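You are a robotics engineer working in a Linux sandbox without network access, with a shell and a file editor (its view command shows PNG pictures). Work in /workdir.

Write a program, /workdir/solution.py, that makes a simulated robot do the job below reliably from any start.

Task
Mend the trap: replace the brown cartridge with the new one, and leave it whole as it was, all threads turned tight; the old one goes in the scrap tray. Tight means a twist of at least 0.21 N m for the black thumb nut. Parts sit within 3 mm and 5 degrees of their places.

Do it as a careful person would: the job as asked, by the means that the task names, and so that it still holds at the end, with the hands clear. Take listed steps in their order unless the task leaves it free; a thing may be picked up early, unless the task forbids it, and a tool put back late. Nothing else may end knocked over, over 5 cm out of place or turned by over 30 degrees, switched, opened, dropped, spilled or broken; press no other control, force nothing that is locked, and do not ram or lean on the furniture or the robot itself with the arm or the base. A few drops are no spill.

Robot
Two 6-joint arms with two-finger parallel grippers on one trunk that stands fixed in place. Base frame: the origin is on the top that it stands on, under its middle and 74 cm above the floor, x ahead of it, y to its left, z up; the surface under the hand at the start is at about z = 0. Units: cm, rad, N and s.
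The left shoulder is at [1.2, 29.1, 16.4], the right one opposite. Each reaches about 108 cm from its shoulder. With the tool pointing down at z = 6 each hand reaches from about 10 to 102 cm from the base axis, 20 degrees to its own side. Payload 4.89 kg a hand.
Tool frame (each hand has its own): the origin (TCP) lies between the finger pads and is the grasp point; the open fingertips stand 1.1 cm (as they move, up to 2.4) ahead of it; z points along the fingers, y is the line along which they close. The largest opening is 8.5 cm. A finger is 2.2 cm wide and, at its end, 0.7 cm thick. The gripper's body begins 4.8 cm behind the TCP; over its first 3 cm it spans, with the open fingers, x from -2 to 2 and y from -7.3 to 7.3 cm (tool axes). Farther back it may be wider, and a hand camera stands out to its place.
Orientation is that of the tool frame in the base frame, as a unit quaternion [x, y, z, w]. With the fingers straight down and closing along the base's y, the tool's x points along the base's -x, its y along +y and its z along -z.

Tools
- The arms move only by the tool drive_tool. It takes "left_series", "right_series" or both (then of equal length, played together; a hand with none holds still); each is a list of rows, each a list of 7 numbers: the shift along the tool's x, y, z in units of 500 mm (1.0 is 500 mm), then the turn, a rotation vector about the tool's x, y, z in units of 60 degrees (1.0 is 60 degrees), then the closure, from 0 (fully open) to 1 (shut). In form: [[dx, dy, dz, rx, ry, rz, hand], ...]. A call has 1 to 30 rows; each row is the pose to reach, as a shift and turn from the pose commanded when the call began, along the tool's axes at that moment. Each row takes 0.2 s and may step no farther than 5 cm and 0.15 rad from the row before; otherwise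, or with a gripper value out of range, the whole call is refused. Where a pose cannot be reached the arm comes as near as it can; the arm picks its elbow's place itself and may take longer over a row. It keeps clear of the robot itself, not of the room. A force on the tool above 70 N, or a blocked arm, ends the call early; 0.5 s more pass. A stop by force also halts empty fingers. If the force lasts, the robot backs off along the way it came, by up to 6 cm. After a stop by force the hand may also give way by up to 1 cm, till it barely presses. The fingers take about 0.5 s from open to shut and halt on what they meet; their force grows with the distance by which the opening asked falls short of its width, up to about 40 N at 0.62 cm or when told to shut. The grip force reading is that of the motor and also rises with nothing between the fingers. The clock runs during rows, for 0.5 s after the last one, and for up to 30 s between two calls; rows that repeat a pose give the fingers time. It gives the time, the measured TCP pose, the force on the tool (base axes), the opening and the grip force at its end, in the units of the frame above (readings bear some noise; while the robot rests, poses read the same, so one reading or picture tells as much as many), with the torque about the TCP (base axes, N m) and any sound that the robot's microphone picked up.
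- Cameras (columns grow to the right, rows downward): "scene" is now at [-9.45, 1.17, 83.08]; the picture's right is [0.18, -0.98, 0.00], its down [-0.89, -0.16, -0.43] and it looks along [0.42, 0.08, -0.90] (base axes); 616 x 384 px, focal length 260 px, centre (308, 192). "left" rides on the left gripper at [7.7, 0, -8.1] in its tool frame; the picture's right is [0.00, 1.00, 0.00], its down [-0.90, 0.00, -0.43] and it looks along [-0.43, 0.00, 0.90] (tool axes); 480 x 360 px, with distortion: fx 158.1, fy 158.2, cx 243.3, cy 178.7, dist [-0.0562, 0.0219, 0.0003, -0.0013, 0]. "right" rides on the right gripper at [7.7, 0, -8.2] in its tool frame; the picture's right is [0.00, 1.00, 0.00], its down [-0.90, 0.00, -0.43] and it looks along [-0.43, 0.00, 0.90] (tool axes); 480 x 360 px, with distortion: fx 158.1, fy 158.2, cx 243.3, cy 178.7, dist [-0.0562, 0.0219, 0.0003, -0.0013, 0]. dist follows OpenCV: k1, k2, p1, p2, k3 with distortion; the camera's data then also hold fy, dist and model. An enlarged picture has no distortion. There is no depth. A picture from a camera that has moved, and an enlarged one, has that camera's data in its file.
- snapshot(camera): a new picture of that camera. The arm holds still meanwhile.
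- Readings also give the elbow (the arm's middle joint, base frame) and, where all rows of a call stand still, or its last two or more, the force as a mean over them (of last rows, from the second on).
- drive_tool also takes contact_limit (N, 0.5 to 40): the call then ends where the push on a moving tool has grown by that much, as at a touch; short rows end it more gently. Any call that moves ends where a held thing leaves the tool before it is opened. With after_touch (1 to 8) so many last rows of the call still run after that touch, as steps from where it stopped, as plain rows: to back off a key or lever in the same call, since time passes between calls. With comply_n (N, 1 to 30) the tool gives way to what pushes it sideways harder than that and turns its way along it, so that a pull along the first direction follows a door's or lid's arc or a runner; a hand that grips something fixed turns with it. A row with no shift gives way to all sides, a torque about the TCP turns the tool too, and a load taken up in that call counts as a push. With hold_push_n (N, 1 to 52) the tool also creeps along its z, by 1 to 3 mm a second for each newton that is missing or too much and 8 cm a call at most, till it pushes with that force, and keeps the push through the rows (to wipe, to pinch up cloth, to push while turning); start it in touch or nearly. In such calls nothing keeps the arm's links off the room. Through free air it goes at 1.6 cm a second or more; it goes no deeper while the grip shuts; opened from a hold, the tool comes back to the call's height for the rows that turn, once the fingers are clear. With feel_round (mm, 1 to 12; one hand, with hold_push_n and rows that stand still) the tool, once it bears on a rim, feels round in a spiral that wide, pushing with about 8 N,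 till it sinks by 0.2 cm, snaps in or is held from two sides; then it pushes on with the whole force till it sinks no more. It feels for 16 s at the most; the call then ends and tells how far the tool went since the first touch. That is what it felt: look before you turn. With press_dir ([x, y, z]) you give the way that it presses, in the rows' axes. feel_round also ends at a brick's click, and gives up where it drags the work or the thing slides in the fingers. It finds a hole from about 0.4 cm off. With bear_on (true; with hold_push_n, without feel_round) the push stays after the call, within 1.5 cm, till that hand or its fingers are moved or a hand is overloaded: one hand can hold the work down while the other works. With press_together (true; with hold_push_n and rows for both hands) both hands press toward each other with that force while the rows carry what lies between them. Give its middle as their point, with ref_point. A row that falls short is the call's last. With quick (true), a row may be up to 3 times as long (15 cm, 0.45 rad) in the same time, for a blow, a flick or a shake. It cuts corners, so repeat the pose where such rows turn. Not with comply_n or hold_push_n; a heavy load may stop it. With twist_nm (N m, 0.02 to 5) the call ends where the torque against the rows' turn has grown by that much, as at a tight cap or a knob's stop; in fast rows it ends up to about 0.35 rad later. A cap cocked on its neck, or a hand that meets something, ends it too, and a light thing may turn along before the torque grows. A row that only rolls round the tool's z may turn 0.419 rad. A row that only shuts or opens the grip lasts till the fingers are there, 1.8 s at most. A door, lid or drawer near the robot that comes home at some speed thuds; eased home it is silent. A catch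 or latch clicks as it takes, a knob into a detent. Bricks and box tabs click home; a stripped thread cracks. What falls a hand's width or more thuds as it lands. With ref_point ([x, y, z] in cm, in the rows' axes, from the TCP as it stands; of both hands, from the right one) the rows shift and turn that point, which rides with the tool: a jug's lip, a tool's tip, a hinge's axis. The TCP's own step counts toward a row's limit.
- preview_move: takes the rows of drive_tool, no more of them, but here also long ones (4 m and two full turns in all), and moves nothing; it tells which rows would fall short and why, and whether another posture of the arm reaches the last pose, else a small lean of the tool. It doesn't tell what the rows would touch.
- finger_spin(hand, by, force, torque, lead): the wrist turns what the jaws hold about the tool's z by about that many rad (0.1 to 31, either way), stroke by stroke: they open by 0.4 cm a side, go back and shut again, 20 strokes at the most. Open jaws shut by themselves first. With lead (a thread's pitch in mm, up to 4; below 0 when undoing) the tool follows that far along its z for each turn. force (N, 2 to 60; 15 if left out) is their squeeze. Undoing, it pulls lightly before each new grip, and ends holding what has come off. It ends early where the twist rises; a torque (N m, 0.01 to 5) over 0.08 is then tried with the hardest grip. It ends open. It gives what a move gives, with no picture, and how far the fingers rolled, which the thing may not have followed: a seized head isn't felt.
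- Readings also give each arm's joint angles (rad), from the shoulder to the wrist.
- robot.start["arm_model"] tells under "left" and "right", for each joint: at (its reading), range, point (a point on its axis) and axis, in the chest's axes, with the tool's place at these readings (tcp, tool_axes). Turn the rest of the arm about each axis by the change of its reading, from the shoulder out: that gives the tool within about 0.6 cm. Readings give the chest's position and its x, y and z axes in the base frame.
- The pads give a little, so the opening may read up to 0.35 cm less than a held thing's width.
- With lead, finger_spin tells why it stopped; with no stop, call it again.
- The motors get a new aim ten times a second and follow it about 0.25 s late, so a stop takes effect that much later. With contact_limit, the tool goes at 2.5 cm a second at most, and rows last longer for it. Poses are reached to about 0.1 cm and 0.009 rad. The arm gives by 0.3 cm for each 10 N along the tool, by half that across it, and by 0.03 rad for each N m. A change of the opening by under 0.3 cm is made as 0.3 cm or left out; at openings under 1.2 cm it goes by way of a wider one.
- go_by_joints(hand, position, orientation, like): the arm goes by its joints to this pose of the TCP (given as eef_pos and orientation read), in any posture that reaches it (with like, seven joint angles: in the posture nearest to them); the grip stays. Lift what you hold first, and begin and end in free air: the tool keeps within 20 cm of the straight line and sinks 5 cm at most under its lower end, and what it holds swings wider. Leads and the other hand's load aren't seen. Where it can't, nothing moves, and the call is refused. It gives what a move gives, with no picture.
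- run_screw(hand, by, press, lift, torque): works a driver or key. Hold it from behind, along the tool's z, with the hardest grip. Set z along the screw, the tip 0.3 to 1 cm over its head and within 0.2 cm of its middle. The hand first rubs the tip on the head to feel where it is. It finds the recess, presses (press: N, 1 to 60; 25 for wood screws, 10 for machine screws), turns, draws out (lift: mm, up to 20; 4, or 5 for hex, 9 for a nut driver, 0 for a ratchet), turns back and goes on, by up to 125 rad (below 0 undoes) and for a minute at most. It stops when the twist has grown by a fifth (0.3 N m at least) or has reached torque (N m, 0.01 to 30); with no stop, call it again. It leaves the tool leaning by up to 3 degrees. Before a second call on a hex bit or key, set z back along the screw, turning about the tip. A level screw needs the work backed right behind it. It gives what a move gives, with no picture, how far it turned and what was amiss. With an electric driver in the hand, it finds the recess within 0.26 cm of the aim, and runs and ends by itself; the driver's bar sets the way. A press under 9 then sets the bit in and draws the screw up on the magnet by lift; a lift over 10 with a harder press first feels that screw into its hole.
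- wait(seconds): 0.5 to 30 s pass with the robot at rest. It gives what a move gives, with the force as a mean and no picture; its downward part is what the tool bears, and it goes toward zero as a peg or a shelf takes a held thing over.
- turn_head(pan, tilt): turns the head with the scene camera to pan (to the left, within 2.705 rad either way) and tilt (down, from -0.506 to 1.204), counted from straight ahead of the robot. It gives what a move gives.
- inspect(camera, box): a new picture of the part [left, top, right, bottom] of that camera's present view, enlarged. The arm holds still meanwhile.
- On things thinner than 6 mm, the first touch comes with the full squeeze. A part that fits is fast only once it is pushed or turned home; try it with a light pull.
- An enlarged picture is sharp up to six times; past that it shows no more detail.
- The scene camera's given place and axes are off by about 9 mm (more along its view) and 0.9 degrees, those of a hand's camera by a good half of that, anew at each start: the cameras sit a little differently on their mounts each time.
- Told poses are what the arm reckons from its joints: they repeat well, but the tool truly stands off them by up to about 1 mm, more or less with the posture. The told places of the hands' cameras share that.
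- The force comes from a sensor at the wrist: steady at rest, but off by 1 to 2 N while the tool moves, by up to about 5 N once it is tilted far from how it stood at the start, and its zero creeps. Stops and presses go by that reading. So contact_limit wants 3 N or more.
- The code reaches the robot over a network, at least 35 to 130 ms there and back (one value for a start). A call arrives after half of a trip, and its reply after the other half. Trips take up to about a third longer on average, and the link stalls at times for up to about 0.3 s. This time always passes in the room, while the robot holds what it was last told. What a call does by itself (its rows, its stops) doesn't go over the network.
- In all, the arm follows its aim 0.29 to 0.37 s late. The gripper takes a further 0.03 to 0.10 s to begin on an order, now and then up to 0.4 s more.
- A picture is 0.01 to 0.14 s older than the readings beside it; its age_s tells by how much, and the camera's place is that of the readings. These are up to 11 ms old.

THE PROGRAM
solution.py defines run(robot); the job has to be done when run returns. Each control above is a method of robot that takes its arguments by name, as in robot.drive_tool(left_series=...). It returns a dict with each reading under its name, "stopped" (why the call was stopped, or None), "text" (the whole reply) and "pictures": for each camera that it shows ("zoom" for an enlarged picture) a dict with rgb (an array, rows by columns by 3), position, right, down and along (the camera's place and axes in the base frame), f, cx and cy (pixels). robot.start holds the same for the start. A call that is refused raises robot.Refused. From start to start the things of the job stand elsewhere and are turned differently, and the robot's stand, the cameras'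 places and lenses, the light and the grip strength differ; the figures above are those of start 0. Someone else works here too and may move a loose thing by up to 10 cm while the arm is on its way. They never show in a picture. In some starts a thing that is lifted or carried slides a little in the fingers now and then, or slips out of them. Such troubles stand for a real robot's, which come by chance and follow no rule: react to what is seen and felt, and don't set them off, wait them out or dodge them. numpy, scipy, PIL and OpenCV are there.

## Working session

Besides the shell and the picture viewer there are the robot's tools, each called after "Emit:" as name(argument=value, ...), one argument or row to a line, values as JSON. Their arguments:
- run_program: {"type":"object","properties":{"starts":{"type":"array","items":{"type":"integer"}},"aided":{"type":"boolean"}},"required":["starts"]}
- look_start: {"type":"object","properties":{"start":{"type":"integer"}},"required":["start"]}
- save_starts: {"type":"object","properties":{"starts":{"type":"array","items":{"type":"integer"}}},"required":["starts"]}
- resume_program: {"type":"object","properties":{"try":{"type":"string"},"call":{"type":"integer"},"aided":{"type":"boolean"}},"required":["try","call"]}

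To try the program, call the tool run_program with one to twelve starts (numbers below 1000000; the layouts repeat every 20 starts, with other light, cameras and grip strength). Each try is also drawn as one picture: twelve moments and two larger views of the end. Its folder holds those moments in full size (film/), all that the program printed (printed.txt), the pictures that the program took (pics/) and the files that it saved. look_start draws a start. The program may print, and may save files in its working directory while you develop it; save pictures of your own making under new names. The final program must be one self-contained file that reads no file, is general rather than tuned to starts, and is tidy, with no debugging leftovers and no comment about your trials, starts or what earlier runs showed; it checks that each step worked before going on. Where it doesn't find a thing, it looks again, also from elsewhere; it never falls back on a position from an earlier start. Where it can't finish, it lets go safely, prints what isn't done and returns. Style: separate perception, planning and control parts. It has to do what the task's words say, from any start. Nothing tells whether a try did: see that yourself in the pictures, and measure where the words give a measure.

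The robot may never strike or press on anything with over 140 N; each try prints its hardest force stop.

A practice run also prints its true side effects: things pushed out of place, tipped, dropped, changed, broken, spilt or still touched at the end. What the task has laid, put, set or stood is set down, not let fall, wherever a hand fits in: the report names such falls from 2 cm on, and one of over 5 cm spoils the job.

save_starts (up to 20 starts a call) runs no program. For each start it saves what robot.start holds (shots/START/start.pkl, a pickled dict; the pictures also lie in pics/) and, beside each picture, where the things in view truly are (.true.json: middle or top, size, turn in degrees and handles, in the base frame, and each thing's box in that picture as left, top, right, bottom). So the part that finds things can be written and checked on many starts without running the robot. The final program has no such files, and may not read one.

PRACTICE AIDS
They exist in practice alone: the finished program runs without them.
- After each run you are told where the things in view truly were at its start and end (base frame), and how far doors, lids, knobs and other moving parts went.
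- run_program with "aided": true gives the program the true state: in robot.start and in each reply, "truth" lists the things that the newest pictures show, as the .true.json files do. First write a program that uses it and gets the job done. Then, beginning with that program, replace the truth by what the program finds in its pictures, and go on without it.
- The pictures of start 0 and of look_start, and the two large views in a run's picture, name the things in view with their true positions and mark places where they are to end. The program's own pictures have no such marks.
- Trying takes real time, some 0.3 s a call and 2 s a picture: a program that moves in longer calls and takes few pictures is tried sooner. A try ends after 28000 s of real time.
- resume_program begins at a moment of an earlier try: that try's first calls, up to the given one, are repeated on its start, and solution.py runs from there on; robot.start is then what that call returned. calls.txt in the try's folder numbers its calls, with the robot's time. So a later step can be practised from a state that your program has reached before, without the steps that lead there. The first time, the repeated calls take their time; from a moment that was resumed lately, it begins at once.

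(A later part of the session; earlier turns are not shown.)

Emit:
run_program(
  starts=[95,96,97,98,99,100,101,102,103,104,105,106],
  aided=true,
)

```text
start 95: the program ran to its end; ended at 887 s after 495 calls; force stops 0; side effects: none; picture: runs/035_start95/film.png
truly, at the start (base frame, cm): new cartridge middle [14.6, -12.1, 2.8], turned -1.0 degrees; clear trap hood middle [28.5, -5.0, 6.8], turned -90.0 degrees; red clamp bar middle [28.5, -5.0, 10.9], turned -90.0 degrees; black thumb nut middle [28.5, -0.6, 12.4], turned -90.0 degrees; black thumb nut middle [28.5, -9.4, 12.4], turned -90.0 degrees; brown cartridge middle [28.5, -5.0, 6.1], turned -90.0 degrees; scrap tray top [30.5, 19.0, 0.4], turned -90.0 degrees; leaflet middle [59.2, 2.6, 13.3], turned -95.0 degrees; cream stem knob middle [43.5, -30.0, 2.8], turned 90.0 degrees; cream stem knob middle [43.5, -36.0, 2.8], turned 90.0 degrees; cream stem knob middle [36.9, -30.0, 2.8], turned -90.0 degrees; cream stem knob middle [36.9, -36.0, 2.8], turned -90.0 degrees; fittings board middle [33.5, -33.0, 1.5], turned -90.0 degrees; scrap tray middle [30.5, 19.0, 2.0], turned -90.0 degrees; centring ring middle [32.9, -30.0, 1.8], turned -90.0 degrees; centring ring middle [32.9, -36.0, 1.8], turned -90.0 degrees
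truly, at the end (base frame, cm): new cartridge middle [14.6, -12.1, 2.8], turned -1.0 degrees; clear trap hood middle [28.5, -5.0, 6.8], turned -94.0 degrees; red clamp bar middle [36.6, -18.0, 0.6], turned 180.0 degrees; black thumb nut middle [38.5, 6.0, 0.9], turned 64.0 degrees; black thumb nut middle [17.5, 0.1, 0.9], turned 120.0 degrees; brown cartridge middle [28.5, -5.0, 6.1], turned -91.0 degrees; scrap tray top [30.5, 19.0, 0.4], turned -90.0 degrees; scrap tray middle [30.5, 19.0, 2.0], turned -90.0 degrees
Stopped: the hood is not to be found. Not done: take off the hood; put the brown cartridge in the scrap tray; fit the new cartridge; fit the hood; fit the clamp bar; put on the second nut; put on the first nut.
['140:injected thumb z16', '182:injected hood z21', '227:the hood is not to be found', '272:the hood is not to be found', '316:the hood is not to be found', '360:the hood is not to be found']

start 96: the program ran to its end; ended at 933 s after 527 calls; force stops 0; side effects: none; picture: runs/035_start96/film.png
truly, at the start (base frame, cm): new cartridge middle [37.5, -14.5, 2.8], turned -118.0 degrees; clear trap hood middle [28.5, -5.0, 6.8], turned -90.0 degrees; red clamp bar middle [28.5, -5.0, 10.9], turned -90.0 degrees; black thumb nut middle [28.5, -0.6, 12.4], turned -90.0 degrees; black thumb nut middle [28.5, -9.4, 12.4], turned -90.0 degrees; brown cartridge middle [28.5, -5.0, 6.1], turned -90.0 degrees; scrap tray top [30.5, 19.0, 0.4], turned -90.0 degrees; leaflet middle [55.0, -3.3, 13.3], turned -86.0 degrees; cream stem knob middle [43.5, -30.0, 2.8], turned 90.0 degrees; cream stem knob middle [43.5, -36.0, 2.8], turned 90.0 degrees; cream stem knob middle [36.9, -30.0, 2.8], turned -90.0 degrees;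 cream stem knob middle [36.9, -36.0, 2.8], turned -90.0 degrees; scrap tray middle [30.5, 19.0, 2.0], turned -90.0 degrees; fittings board middle [33.5, -33.0, 1.5], turned -90.0 degrees; leaflet middle [61.9, -62.0, 13.3], turned -90.0 degrees; centring ring middle [32.9, -30.0, 1.8], turned -90.0 degrees
truly, at the end (base frame, cm): new cartridge middle [28.5, -5.0, 6.1], turned -121.0 degrees; clear trap hood middle [28.5, -5.0, 6.8], turned 146.0 degrees; red clamp bar middle [28.5, -5.0, 10.9], turned 90.0 degrees; black thumb nut middle [28.5, -0.6, 13.0], turned 83.0 degrees; black thumb nut middle [28.5, -9.4, 12.9], turned -88.0 degrees; brown cartridge middle [30.2, 19.1, 3.2], turned -90.0 degrees; scrap tray top [30.5, 19.0, 0.4], turned -90.0 degrees; leaflet middle [55.0, -3.3, 13.3], turned -86.0 degrees; cream stem knob middle [36.9, -30.0, 2.8], turned -90.0 degrees; hose nipple middle [28.3, -30.0, 2.6], turned -90.0 degrees; knurled union nut middle [23.5, -29.7, 1.9], turned -90.0 degrees; centring ring middle [32.9, -30.0, 1.8], turned -90.0 degrees; cream stem knob middle [43.5, -30.0, 2.8], turned 90.0 degrees; cream stem knob middle [36.9, -36.0, 2.8], turned -90.0 degrees; fittings board middle [33.5, -33.0, 1.5], turned -90.0 degrees; blanking plug middle [28.3, -36.0, 2.6], turned -90.0 degrees
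['178:the part slipped out of the fingers', '330:injected clamp z17', '414:injected thumb z16']

start 97: the program ran to its end; ended at 681 s after 371 calls; force stops 0; side effects: none; picture: runs/035_start97/film.png
truly, at the start (base frame, cm): new cartridge middle [11.5, -5.7, 2.8], turned 124.0 degrees; clear trap hood middle [23.5, 5.0, 6.8], turned -90.0 degrees; red clamp bar middle [23.5, 5.0, 10.9], turned -90.0 degrees; black thumb nut middle [23.5, 9.4, 12.4], turned -90.0 degrees; black thumb nut middle [23.5, 0.6, 12.4], turned -90.0 degrees; brown cartridge middle [23.5, 5.0, 6.1], turned -90.0 degrees; scrap tray top [25.5, 29.0, 0.4], turned -90.0 degrees; leaflet middle [50.9, 14.0, 13.3], turned -75.0 degrees; cream stem knob middle [38.5, -20.0, 2.8], turned 90.0 degrees; cream stem knob middle [38.5, -26.0, 2.8], turned 90.0 degrees; cream stem knob middle [31.9, -20.0, 2.8], turned -90.0 degrees; scrap tray middle [25.5, 29.0, 2.0], turned -90.0 degrees; cream stem knob middle [31.9, -26.0, 2.8], turned -90.0 degrees; fittings board middle [28.5, -23.0, 1.5], turned -90.0 degrees
truly, at the end (base frame, cm): new cartridge middle [23.5, 5.0, 6.0], turned 79.0 degrees; clear trap hood middle [23.5, 5.0, 6.8], turned -90.0 degrees; red clamp bar middle [23.5, 5.0, 10.9], turned -90.0 degrees; black thumb nut middle [23.5, 9.4, 12.9], turned 72.0 degrees; black thumb nut middle [23.5, 0.6, 12.9], turned 73.0 degrees; brown cartridge middle [25.6, 28.9, 3.2], turned -92.0 degrees; scrap tray top [25.5, 29.0, 0.4], turned -90.0 degrees; cream stem knob middle [31.9, -20.0, 2.8], turned -90.0 degrees; hose nipple middle [23.3, -20.0, 2.6], turned -90.0 degrees; knurled union nut middle [18.5, -19.7, 1.9], turned -90.0 degrees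; centring ring middle [27.9, -20.0, 1.8], turned -90.0 degrees; leaflet middle [50.9, 14.0, 13.3], turned -75.0 degrees; cream stem knob middle [38.5, -20.0, 2.8], turned 90.0 degrees; cream stem knob middle [31.9, -26.0, 2.8], turned -90.0 degrees; fittings board middle [28.5, -23.0, 1.5], turned -90.0 degrees; blanking plug middle [23.3, -26.0, 2.6], turned -90.0 degrees
['192:injected brown z18', '233:injected new c z18']

start 98: the program ran to its end; ended at 845 s after 454 calls; force stops 0; side effects: none; picture: runs/035_start98/film.png
truly, at the start (base frame, cm): new cartridge middle [22.5, -20.7, 2.8], turned 172.0 degrees; clear trap hood middle [28.5, -5.0, 6.8], turned -90.0 degrees; red clamp bar middle [28.5, -5.0, 10.9], turned -90.0 degrees; black thumb nut middle [28.5, -0.6, 12.4], turned -90.0 degrees; black thumb nut middle [28.5, -9.4, 12.4], turned -90.0 degrees; brown cartridge middle [28.5, -5.0, 6.1], turned -90.0 degrees; scrap tray top [30.5, 19.0, 0.4], turned -90.0 degrees; leaflet middle [58.8, -1.0, 13.3], turned -81.0 degrees; cream stem knob middle [43.5, -30.0, 2.8], turned 90.0 degrees; cream stem knob middle [43.5, -36.0, 2.8], turned 90.0 degrees; cream stem knob middle [36.9, -30.0, 2.8], turned -90.0 degrees; cream stem knob middle [36.9, -36.0, 2.8], turned -90.0 degrees; fittings board middle [33.5, -33.0, 1.5], turned -90.0 degrees; scrap tray middle [30.5, 19.0, 2.0], turned -90.0 degrees; leaflet middle [61.9, -62.0, 13.3], turned -90.0 degrees; centring ring middle [32.9, -30.0, 1.8], turned -90.0 degrees
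truly, at the end (base frame, cm): new cartridge middle [28.5, -4.9, 6.1], turned -61.0 degrees; clear trap hood middle [28.5, -5.0, 6.8], turned -165.0 degrees; red clamp bar middle [28.5, -5.0, 10.9], turned -90.0 degrees; black thumb nut middle [28.5, -0.6, 12.9], turned 76.0 degrees; black thumb nut middle [28.5, -9.4, 12.9], turned 73.0 degrees; brown cartridge middle [30.3, 19.1, 2.4], turned 90.0 degrees; scrap tray top [30.3, 18.8, 0.4], turned -90.0 degrees; hose nipple middle [28.3, -30.0, 2.6], turned -90.0 degrees; cream stem knob middle [36.9, -30.0, 2.8], turned -90.0 degrees; knurled union nut middle [23.5, -29.7, 1.9], turned -90.0 degrees; centring ring middle [32.9, -30.0, 1.8], turned -90.0 degrees; cream stem knob middle [43.5, -30.0, 2.8], turned 90.0 degrees; leaflet middle [58.8, -1.0, 13.3], turned -81.0 degrees; blanking plug middle [28.3, -36.0, 2.6], turned -90.0 degrees; cream stem knob middle [36.9, -36.0, 2.8], turned -90.0 degrees; fittings board middle [33.5, -33.0, 1.5], turned -90.0 degrees
['197:injected brown z22', '215:the fingers did not get hold of the brown cartridge', '237:the fingers did not get hold of the brown cartridge', '284:injected new c z14', '334:injected hood z18']

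start 99: the program ran to its end; ended at 861 s after 492 calls; force stops 0; side effects: none; picture: runs/035_start99/film.png
truly, at the start (base frame, cm): new cartridge middle [38.7, 0.4, 2.8], turned 94.0 degrees; clear trap hood middle [28.5, -5.0, 6.8], turned -90.0 degrees; red clamp bar middle [28.5, -5.0, 10.9], turned -90.0 degrees; black thumb nut middle [28.5, -0.6, 12.4], turned -90.0 degrees; black thumb nut middle [28.5, -9.4, 12.4], turned -90.0 degrees; brown cartridge middle [28.5, -5.0, 6.1], turned -90.0 degrees; scrap tray top [30.5, 19.0, 0.4], turned -90.0 degrees; leaflet middle [55.3, -0.9, 13.3], turned -84.0 degrees; cream stem knob middle [43.5, -30.0, 2.8], turned 90.0 degrees; cream stem knob middle [43.5, -36.0, 2.8], turned 90.0 degrees; cream stem knob middle [36.9, -30.0, 2.8], turned -90.0 degrees; cream stem knob middle [36.9, -36.0, 2.8], turned -90.0 degrees; fittings board middle [33.5, -33.0, 1.5], turned -90.0 degrees; centring ring middle [32.9, -30.0, 1.8], turned -90.0 degrees; centring ring middle [32.9, -36.0, 1.8], turned -90.0 degrees; scrap tray middle [30.5, 19.0, 2.0], turned -90.0 degrees
truly, at the end (base frame, cm): new cartridge middle [28.5, -5.0, 6.1], turned 146.0 degrees; clear trap hood middle [28.5, -4.9, 6.8], turned -141.0 degrees; red clamp bar middle [28.5, -5.0, 10.9], turned -90.0 degrees; black thumb nut middle [28.5, -0.6, 12.9], turned 88.0 degrees; black thumb nut middle [28.5, -9.4, 12.9], turned 49.0 degrees; brown cartridge middle [30.2, 19.1, 3.2], turned -96.0 degrees; scrap tray top [30.5, 19.0, 0.4], turned -90.0 degrees; leaflet middle [55.3, -0.9, 13.3], turned -84.0 degrees; cream stem knob middle [36.9, -30.0, 2.8], turned -90.0 degrees; hose nipple middle [28.3, -30.0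, 2.6], turned -90.0 degrees; knurled union nut middle [23.5, -29.7, 1.9], turned -90.0 degrees; centring ring middle [32.9, -30.0, 1.8], turned -90.0 degrees; cream stem knob middle [43.5, -30.0, 2.8], turned 90.0 degrees; cream stem knob middle [36.9, -36.0, 2.8], turned -90.0 degrees; blanking plug middle [28.3, -36.0, 2.6], turned -90.0 degrees; fittings board middle [33.5, -33.0, 1.5], turned -90.0 degrees
['82:injected thumb z18', '249:injected thumb z3', '329:injected new c z21', '374:the part slipped out of the fingers']

start 100: the program ran to its end; ended at 636 s after 378 calls; force stops 0; side effects: none; picture: runs/035_start100/film.png
truly, at the start (base frame, cm): new cartridge middle [28.0, -20.1, 2.8], turned 31.0 degrees; clear trap hood middle [28.5, -5.0, 6.8], turned -90.0 degrees; red clamp bar middle [28.5, -5.0, 10.9], turned -90.0 degrees; black thumb nut middle [28.5, -0.6, 12.4], turned -90.0 degrees; black thumb nut middle [28.5, -9.4, 12.4], turned -90.0 degrees; brown cartridge middle [28.5, -5.0, 6.1], turned -90.0 degrees; scrap tray top [30.5, 19.0, 0.4], turned -90.0 degrees; leaflet middle [56.9, 0.9, 13.3], turned -80.0 degrees; cream stem knob middle [43.5, -36.0, 2.8], turned 90.0 degrees; leaflet middle [61.9, -62.0, 13.3], turned -90.0 degrees; cream stem knob middle [43.5, -30.0, 2.8], turned 90.0 degrees; cream stem knob middle [36.9, -36.0, 2.8], turned -90.0 degrees; cream stem knob middle [36.9, -30.0, 2.8], turned -90.0 degrees; fittings board middle [33.5, -33.0, 1.5], turned -90.0 degrees; centring ring middle [32.9, -36.0, 1.8], turned -90.0 degrees; scrap tray middle [30.5, 19.0, 2.0], turned -90.0 degrees
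truly, at the end (base frame, cm): new cartridge middle [28.0, -20.1, 2.8], turned 31.0 degrees; clear trap hood middle [39.6, -5.0, 3.5], turned -52.0 degrees; red clamp bar middle [17.5, 5.2, 0.6], turned 90.0 degrees; black thumb nut middle [38.4, -16.0, 0.9], turned 46.0 degrees; black thumb nut middle [18.5, -6.0, 0.9], turned 160.0 degrees; brown cartridge middle [28.5, -1.7, 13.2], turned -104.0 degrees; scrap tray top [30.5, 19.0, 0.4], turned -90.0 degrees; leaflet middle [56.9, 0.9, 13.3], turned -80.0 degrees; cream stem knob middle [36.9, -30.0, 2.8], turned -90.0 degrees; hose nipple middle [28.3, -30.0, 2.6], turned -90.0 degrees; knurled union nut middle [23.5, -29.7, 1.9], turned -90.0 degrees; scrap tray middle [30.5, 19.0, 2.0], turned -90.0 degrees; centring ring middle [32.9, -30.0, 1.8], turned -90.0 degrees; cream stem knob middle [43.5, -30.0, 2.8], turned 90.0 degrees; fittings board middle [33.5, -33.0, 1.5], turned -90.0 degrees; cream stem knob middle [36.9, -36.0, 2.8], turned -90.0 degrees
Stopped: the fingers did not get hold of the brown cartridge. Not done: put the brown cartridge in the scrap tray; fit the new cartridge; fit the hood; fit the clamp bar; put on the second nut; put on the first nut.
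['194:injected brown z22', '237:the hand cannot get at the brown cartridge', '296:the fingers did not get hold of the brown cartridge', '312:the fingers did not get hold of the brown cartridge', '328:the fingers did not get hold of the brown cartridge', '344:the fingers did not get hold of the brown cartridge']

start 101: the program ran to its end; ended at 712 s after 388 calls; force stops 0; side effects: none; picture: runs/035_start101/film.png
truly, at the start (base frame, cm): new cartridge middle [40.0, -12.2, 2.8], turned 8.0 degrees; clear trap hood middle [28.5, -5.0, 6.8], turned -90.0 degrees; red clamp bar middle [28.5, -5.0, 10.9], turned -90.0 degrees; black thumb nut middle [28.5, -0.6, 12.4], turned -90.0 degrees; black thumb nut middle [28.5, -9.4, 12.4], turned -90.0 degrees; brown cartridge middle [28.5, -5.0, 6.1], turned -90.0 degrees; scrap tray top [30.5, 19.0, 0.4], turned -90.0 degrees; cream stem knob middle [43.5, -30.0, 2.8], turned 90.0 degrees; cream stem knob middle [43.5, -36.0, 2.8], turned 90.0 degrees; leaflet middle [61.7, -10.8, 13.3], turned -91.0 degrees; cream stem knob middle [36.9, -30.0, 2.8], turned -90.0 degrees; cream stem knob middle [36.9, -36.0, 2.8], turned -90.0 degrees; fittings board middle [33.5, -33.0, 1.5], turned -90.0 degrees; centring ring middle [32.9, -30.0, 1.8], turned -90.0 degrees; centring ring middle [32.9, -36.0, 1.8], turned -90.0 degrees; scrap tray middle [30.5, 19.0, 2.0], turned -90.0 degrees
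truly, at the end (base frame, cm): new cartridge middle [28.5, -5.0, 6.1], turned 8.0 degrees; clear trap hood middle [28.5, -5.0, 6.8], turned -90.0 degrees; red clamp bar middle [28.5, -4.9, 10.9], turned -90.0 degrees; black thumb nut middle [28.5, -0.6, 12.9], turned 75.0 degrees; black thumb nut middle [28.5, -9.4, 12.9], turned 54.0 degrees; brown cartridge middle [30.2, 19.1, 3.2], turned -90.0 degrees; scrap tray top [30.5, 19.0, 0.4], turned -90.0 degrees; hose nipple middle [28.3, -30.0, 2.6], turned -90.0 degrees; cream stem knob middle [36.9, -30.0, 2.8], turned -90.0 degrees; knurled union nut middle [23.5, -29.7, 1.9], turned -90.0 degrees; centring ring middle [32.9, -30.0, 1.8], turned -90.0 degrees; cream stem knob middle [43.5, -30.0, 2.8], turned 90.0 degrees; blanking plug middle [28.3, -36.0, 2.6], turned -90.0 degrees; cream stem knob middle [36.9, -36.0, 2.8], turned -90.0 degrees; fittings board middle [33.5, -33.0, 1.5], turned -90.0 degrees; leaflet middle [61.7, -10.8, 13.3], turned -91.0 degrees
['84:injected thumb z6', '164:injected clamp z18', '204:injected brown z12']

start 102: the program ran to its end; ended at 723 s after 400 calls; force stops 0; side effects: none; picture: runs/035_start102/film.png
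truly, at the start (base frame, cm): new cartridge middle [41.7, -5.6, 2.8], turned -87.0 degrees; clear trap hood middle [28.5, -5.0, 6.8], turned -90.0 degrees; red clamp bar middle [28.5, -5.0, 10.9], turned -90.0 degrees; black thumb nut middle [28.5, -0.6, 12.4], turned -90.0 degrees; black thumb nut middle [28.5, -9.4, 12.4], turned -90.0 degrees; brown cartridge middle [28.5, -5.0, 6.1], turned -90.0 degrees; scrap tray top [30.5, 19.0, 0.4], turned -90.0 degrees; cream stem knob middle [43.5, -30.0, 2.8], turned 90.0 degrees; cream stem knob middle [43.5, -36.0, 2.8], turned 90.0 degrees; leaflet middle [60.1, -7.2, 13.3], turned -93.0 degrees; cream stem knob middle [36.9, -30.0, 2.8], turned -90.0 degrees; cream stem knob middle [36.9, -36.0, 2.8], turned -90.0 degrees; fittings board middle [33.5, -33.0, 1.5], turned -90.0 degrees; leaflet middle [61.9, -62.0, 13.3], turned -90.0 degrees; centring ring middle [32.9, -30.0, 1.8], turned -90.0 degrees; centring ring middle [32.9, -36.0, 1.8], turned -90.0 degrees
truly, at the end (base frame, cm): new cartridge middle [28.5, -5.0, 6.1], turned -133.0 degrees; clear trap hood middle [28.5, -4.9, 6.8], turned -89.0 degrees; red clamp bar middle [28.5, -4.9, 10.9], turned 90.0 degrees; black thumb nut middle [28.5, -0.6, 12.9], turned 77.0 degrees; black thumb nut middle [28.5, -9.4, 12.9], turned 87.0 degrees; brown cartridge middle [30.2, 19.1, 3.2], turned -90.0 degrees; scrap tray top [30.5, 19.0, 0.4], turned -90.0 degrees; cream stem knob middle [36.9, -30.0, 2.8], turned -90.0 degrees; hose nipple middle [28.3, -30.0, 2.6], turned -90.0 degrees; knurled union nut middle [23.5, -29.7, 1.9], turned -90.0 degrees; centring ring middle [32.9, -30.0, 1.8], turned -90.0 degrees; cream stem knob middle [43.5, -30.0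, 2.8], turned 90.0 degrees; leaflet middle [60.1, -7.2, 13.3], turned -93.0 degrees; cream stem knob middle [36.9, -36.0, 2.8], turned -90.0 degrees; blanking plug middle [28.3, -36.0, 2.6], turned -90.0 degrees; fittings board middle [33.5, -33.0, 1.5], turned -90.0 degrees
['83:injected thumb z18', '189:injected clamp z3', '251:injected new c z22']

start 103: the program ran to its end; ended at 901 s after 487 calls; force stops 0; side effects: none; picture: runs/035_start103/film.png
truly, at the start (base frame, cm): new cartridge middle [31.8, -22.0, 2.8], turned -147.0 degrees; clear trap hood middle [28.5, -5.0, 6.8], turned -90.0 degrees; red clamp bar middle [28.5, -5.0, 10.9], turned -90.0 degrees; black thumb nut middle [28.5, -0.6, 12.4], turned -90.0 degrees; black thumb nut middle [28.5, -9.4, 12.4], turned -90.0 degrees; brown cartridge middle [28.5, -5.0, 6.1], turned -90.0 degrees; scrap tray top [30.5, 19.0, 0.4], turned -90.0 degrees; cream stem knob middle [43.5, -30.0, 2.8], turned 90.0 degrees; leaflet middle [51.9, 2.8, 13.3], turned -86.0 degrees; cream stem knob middle [43.5, -36.0, 2.8], turned 90.0 degrees; cream stem knob middle [36.9, -30.0, 2.8], turned -90.0 degrees; cream stem knob middle [36.9, -36.0, 2.8], turned -90.0 degrees; fittings board middle [33.5, -33.0, 1.5], turned -90.0 degrees; centring ring middle [32.9, -30.0, 1.8], turned -90.0 degrees; centring ring middle [32.9, -36.0, 1.8], turned -90.0 degrees; hose nipple middle [28.3, -30.0, 2.6], turned -90.0 degrees
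truly, at the end (base frame, cm): new cartridge middle [31.8, -22.0, 2.8], turned -147.0 degrees; clear trap hood middle [28.5, -5.0, 6.8], turned -80.0 degrees; red clamp bar middle [16.6, 8.1, 0.6], turned 180.0 degrees; black thumb nut middle [37.5, -15.1, 0.9], turned 150.0 degrees; black thumb nut middle [28.5, 8.0, 0.9], turned 70.0 degrees; brown cartridge middle [28.5, -5.0, 6.1], turned -90.0 degrees; scrap tray top [30.5, 19.0, 0.4], turned -90.0 degrees; scrap tray middle [30.5, 19.0, 2.0], turned -90.0 degrees; leaflet middle [51.9, 2.8, 13.3], turned -86.0 degrees
Stopped: the hood is not to be found. Not done: take off the hood; put the brown cartridge in the scrap tray; fit the new cartridge; fit the hood; fit the clamp bar; put on the second nut; put on the first nut.
['177:injected hood z23', '222:the hood is not to be found', '266:the hood is not to be found', '310:the hood is not to be found', '354:the hood is not to be found', '398:the hood is not to be found']

start 104: the program ran to its end; ended at 934 s after 530 calls; force stops 0; side effects: none; picture: runs/035_start104/film.png
truly, at the start (base frame, cm): new cartridge middle [39.4, -5.3, 2.8], turned 163.0 degrees; clear trap hood middle [28.5, -5.0, 6.8], turned -90.0 degrees; red clamp bar middle [28.5, -5.0, 10.9], turned -90.0 degrees; black thumb nut middle [28.5, -0.6, 12.4], turned -90.0 degrees; black thumb nut middle [28.5, -9.4, 12.4], turned -90.0 degrees; brown cartridge middle [28.5, -5.0, 6.1], turned -90.0 degrees; scrap tray top [30.5, 19.0, 0.4], turned -90.0 degrees; leaflet middle [59.4, -13.8, 13.3], turned -93.0 degrees; cream stem knob middle [43.5, -30.0, 2.8], turned 90.0 degrees; cream stem knob middle [43.5, -36.0, 2.8], turned 90.0 degrees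; cream stem knob middle [36.9, -30.0, 2.8], turned -90.0 degrees; cream stem knob middle [36.9, -36.0, 2.8], turned -90.0 degrees; fittings board middle [33.5, -33.0, 1.5], turned -90.0 degrees; centring ring middle [32.9, -30.0, 1.8], turned -90.0 degrees; centring ring middle [32.9, -36.0, 1.8], turned -90.0 degrees; leaflet middle [61.9, -62.0, 13.3], turned -90.0 degrees
truly, at the end (base frame, cm): new cartridge middle [28.5, -4.9, 6.1], turned 170.0 degrees; clear trap hood middle [28.4, -5.0, 6.8], turned -90.0 degrees; red clamp bar middle [28.5, -5.0, 10.9], turned -90.0 degrees; black thumb nut middle [28.5, -0.6, 12.9], turned -106.0 degrees; black thumb nut middle [28.5, -9.4, 12.9], turned -42.0 degrees; brown cartridge middle [30.3, 19.1, 3.2], turned -90.0 degrees; scrap tray top [31.3, 19.4, 0.4], turned -98.0 degrees; cream stem knob middle [36.9, -30.0, 2.8], turned -90.0 degrees; hose nipple middle [28.3, -30.0, 2.6], turned -90.0 degrees; knurled union nut middle [23.5, -29.7, 1.9], turned -90.0 degrees; centring ring middle [32.9, -30.0, 1.8], turned -90.0 degrees; cream stem knob middle [43.5, -30.0, 2.8], turned 90.0 degrees; leaflet middle [59.4, -13.8, 13.3], turned -93.0 degrees; cream stem knob middle [36.9, -36.0, 2.8], turned -90.0 degrees; fittings board middle [33.5, -33.0, 1.5], turned -90.0 degrees; blanking plug middle [28.3, -36.0, 2.6], turned -90.0 degrees
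['83:injected thumb z18', '103:the fingers did not get hold of the thumb nut', '125:the fingers did not get hold of the thumb nut', '330:injected new c z18', '465:injected thumb z10']

start 105: the program ran to its end; ended at 655 s after 352 calls; force stops 0; side effects: none; picture: runs/035_start105/film.png
truly, at the start (base frame, cm): new cartridge middle [6.6, -11.2, 2.8], turned 131.0 degrees; clear trap hood middle [28.5, -5.0, 6.8], turned -90.0 degrees; red clamp bar middle [28.5, -5.0, 10.9], turned -90.0 degrees; black thumb nut middle [28.5, -0.6, 12.4], turned -90.0 degrees; black thumb nut middle [28.5, -9.4, 12.4], turned -90.0 degrees; brown cartridge middle [28.5, -5.0, 6.1], turned -90.0 degrees; scrap tray top [30.5, 19.0, 0.4], turned -90.0 degrees; leaflet middle [61.1, 6.5, 13.3], turned -92.0 degrees; cream stem knob middle [43.5, -30.0, 2.8], turned 90.0 degrees; cream stem knob middle [43.5, -36.0, 2.8], turned 90.0 degrees; cream stem knob middle [36.9, -30.0, 2.8], turned -90.0 degrees; cream stem knob middle [36.9, -36.0, 2.8], turned -90.0 degrees; scrap tray middle [30.5, 19.0, 2.0], turned -90.0 degrees; fittings board middle [33.5, -33.0, 1.5], turned -90.0 degrees; centring ring middle [32.9, -30.0, 1.8], turned -90.0 degrees; centring ring middle [32.9, -36.0, 1.8], turned -90.0 degrees
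truly, at the end (base frame, cm): new cartridge middle [28.5, -5.1, 6.1], turned 41.0 degrees; clear trap hood middle [28.5, -4.9, 6.8], turned -90.0 degrees; red clamp bar middle [28.5, -4.9, 10.9], turned -90.0 degrees; black thumb nut middle [28.5, -0.6, 12.9], turned 180.0 degrees; black thumb nut middle [28.5, -9.4, 12.9], turned 72.0 degrees; brown cartridge middle [30.3, 19.1, 3.2], turned -90.0 degrees; scrap tray top [30.5, 19.0, 0.4], turned -90.0 degrees; hose nipple middle [28.3, -30.0, 2.6], turned -90.0 degrees; cream stem knob middle [36.9, -30.0, 2.8], turned -90.0 degrees; knurled union nut middle [23.5, -29.7, 1.9], turned -90.0 degrees; centring ring middle [32.9, -30.0, 1.8], turned -90.0 degrees; cream stem knob middle [43.5, -30.0, 2.8], turned 90.0 degrees; blanking plug middle [28.3, -36.0, 2.6], turned -90.0 degrees; cream stem knob middle [36.9, -36.0, 2.8], turned -90.0 degrees; fittings board middle [33.5, -33.0, 1.5], turned -90.0 degrees; centring ring middle [32.9, -36.0, 1.8], turned -90.0 degrees
['84:injected thumb z6']

start 106: the program ran to its end; ended at 937 s after 497 calls; force stops 0; side effects: none; picture: runs/035_start106/film.png
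truly, at the start (base frame, cm): new cartridge middle [40.3, -16.9, 2.8], turned 77.0 degrees; clear trap hood middle [28.5, -5.0, 6.8], turned -90.0 degrees; red clamp bar middle [28.5, -5.0, 10.9], turned -90.0 degrees; black thumb nut middle [28.5, -0.6, 12.4], turned -90.0 degrees; black thumb nut middle [28.5, -9.4, 12.4], turned -90.0 degrees; brown cartridge middle [28.5, -5.0, 6.1], turned -90.0 degrees; scrap tray top [30.5, 19.0, 0.4], turned -90.0 degrees; cream stem knob middle [43.5, -30.0, 2.8], turned 90.0 degrees; cream stem knob middle [43.5, -36.0, 2.8], turned 90.0 degrees; cream stem knob middle [36.9, -30.0, 2.8], turned -90.0 degrees; cream stem knob middle [36.9, -36.0, 2.8], turned -90.0 degrees; leaflet middle [59.6, -0.6, 13.3], turned -92.0 degrees; fittings board middle [33.5, -33.0, 1.5], turned -90.0 degrees; centring ring middle [32.9, -30.0, 1.8], turned -90.0 degrees; centring ring middle [32.9, -36.0, 1.8], turned -90.0 degrees; hose nipple middle [28.3, -30.0, 2.6], turned -90.0 degrees
truly, at the end (base frame, cm): new cartridge middle [40.3, -16.9, 2.8], turned 77.0 degrees; clear trap hood middle [28.5, -5.0, 6.8], turned -89.0 degrees; red clamp bar middle [40.5, 0.1, 0.6], turned 90.0 degrees; black thumb nut middle [28.4, 8.0, 0.9], turned 63.0 degrees; black thumb nut middle [18.5, 6.0, 0.9], turned 69.0 degrees; brown cartridge middle [28.5, -5.0, 6.1], turned -90.0 degrees; scrap tray top [30.5, 19.0, 0.4], turned -90.0 degrees; scrap tray middle [30.5, 19.0, 2.0], turned -90.0 degrees
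Stopped: the hood is not to be found. Not done: take off the hood; put the brown cartridge in the scrap tray; fit the new cartridge; fit the hood; fit the clamp bar; put on the second nut; put on the first nut.
['84:injected thumb z13', '180:injected hood z13', '226:the hood is not to be found', '273:the hood is not to be found', '317:the hood is not to be found', '362:the hood is not to be found']
```

```bash
cd /workdir && grep -n "def feel_for" -A45 src/f_job.py && ls src && wc -l src/*
```

```text
198:    def feel_for(self, part):
199-        """Feel whether a part is at its place on the trap, seated or not."""
200-        kind = part.kind
201-        if any(other.fitted and other.side == part.side and other.kind.seat >= kind.seat for other in self.parts):
202-            return False
203-        self.travel(self.seat(part), self.trap_yaw(), TRAP_TOP + kind.height + TIP + 1.0)
204-        foot = self.height_at(self.seat(part), kind.seat + kind.height) - kind.height
205-        part.foot = foot if foot > kind.seat - 0.3 else None
206-        return part.fitted
207-
208-    def locate(self, part):
209-        """Find a part whose place is not known, by sight or by touch, whichever is likelier first."""
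210-        if part.fitted or part.solid is not None:
211-            return
212-        ways = [self.search, self.feel_for]
213-        if apart(part.place, self.seat(part)) < 1.5:
214-            ways.reverse()
215-        if not any(way(part) for way in ways):
216-            raise Setback(f"the {part.kind.name} is not to be found")
217-
218-    # ---- Moving about -----------------------------------------------------------------
219-
220-    def rise(self, z):
221-        if self.hand.aim[2] < z - 0.05:
222-            self.hand.move(at(self.hand.aim, z), step=2.5)
223-
224-    def straighten(self, z):
225-        """Go up and stand the hand upright; where it cannot stand so, over the trap."""
226-        hand = self.hand
227-        self.rise(z)
228-        if hand.lean:
229-            if self.trap and not hand.reaches([(hand.aim, hand.yaw, 0.0)]):
230-                hand.move(at(self.trap.place, hand.aim[2]))
231-            hand.move(lean=0.0)
232-
233-    def travel(self, position, yaw, z=None):
234-        """Go to above a position, high enough for the hand and its load to pass over the trap.
235-        A wide turn is made at the end of the way that is farther from the trap."""
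236-        hand, load = self.hand, self.carried
237-        z = z or TRAP_TOP + 0.5 + (load.kind.slide - load.held.foot if load else TIP + 1.5)
238-        self.straighten(z)
239-        there = at(position, hand.aim[2])
240-        if abs(yaw - hand.yaw) > 0.8:
241-            early = float(np.clip(yaw, *hand.roll_range()))
242-            if (load and apart(there, self.trap.place) < apart(hand.aim, self.trap.place)
243-                    and hand.reaches([(hand.aim, early, 0.0), (there, yaw, 0.0)])):
a_model.py
b_see.py
c_parts.py
d_plan.py
e_ctl.py
f_job.py
  259 src/a_model.py
  256 src/b_see.py
  217 src/c_parts.py
  259 src/d_plan.py
  214 src/e_ctl.py
  747 src/f_job.py
 1952 total
```

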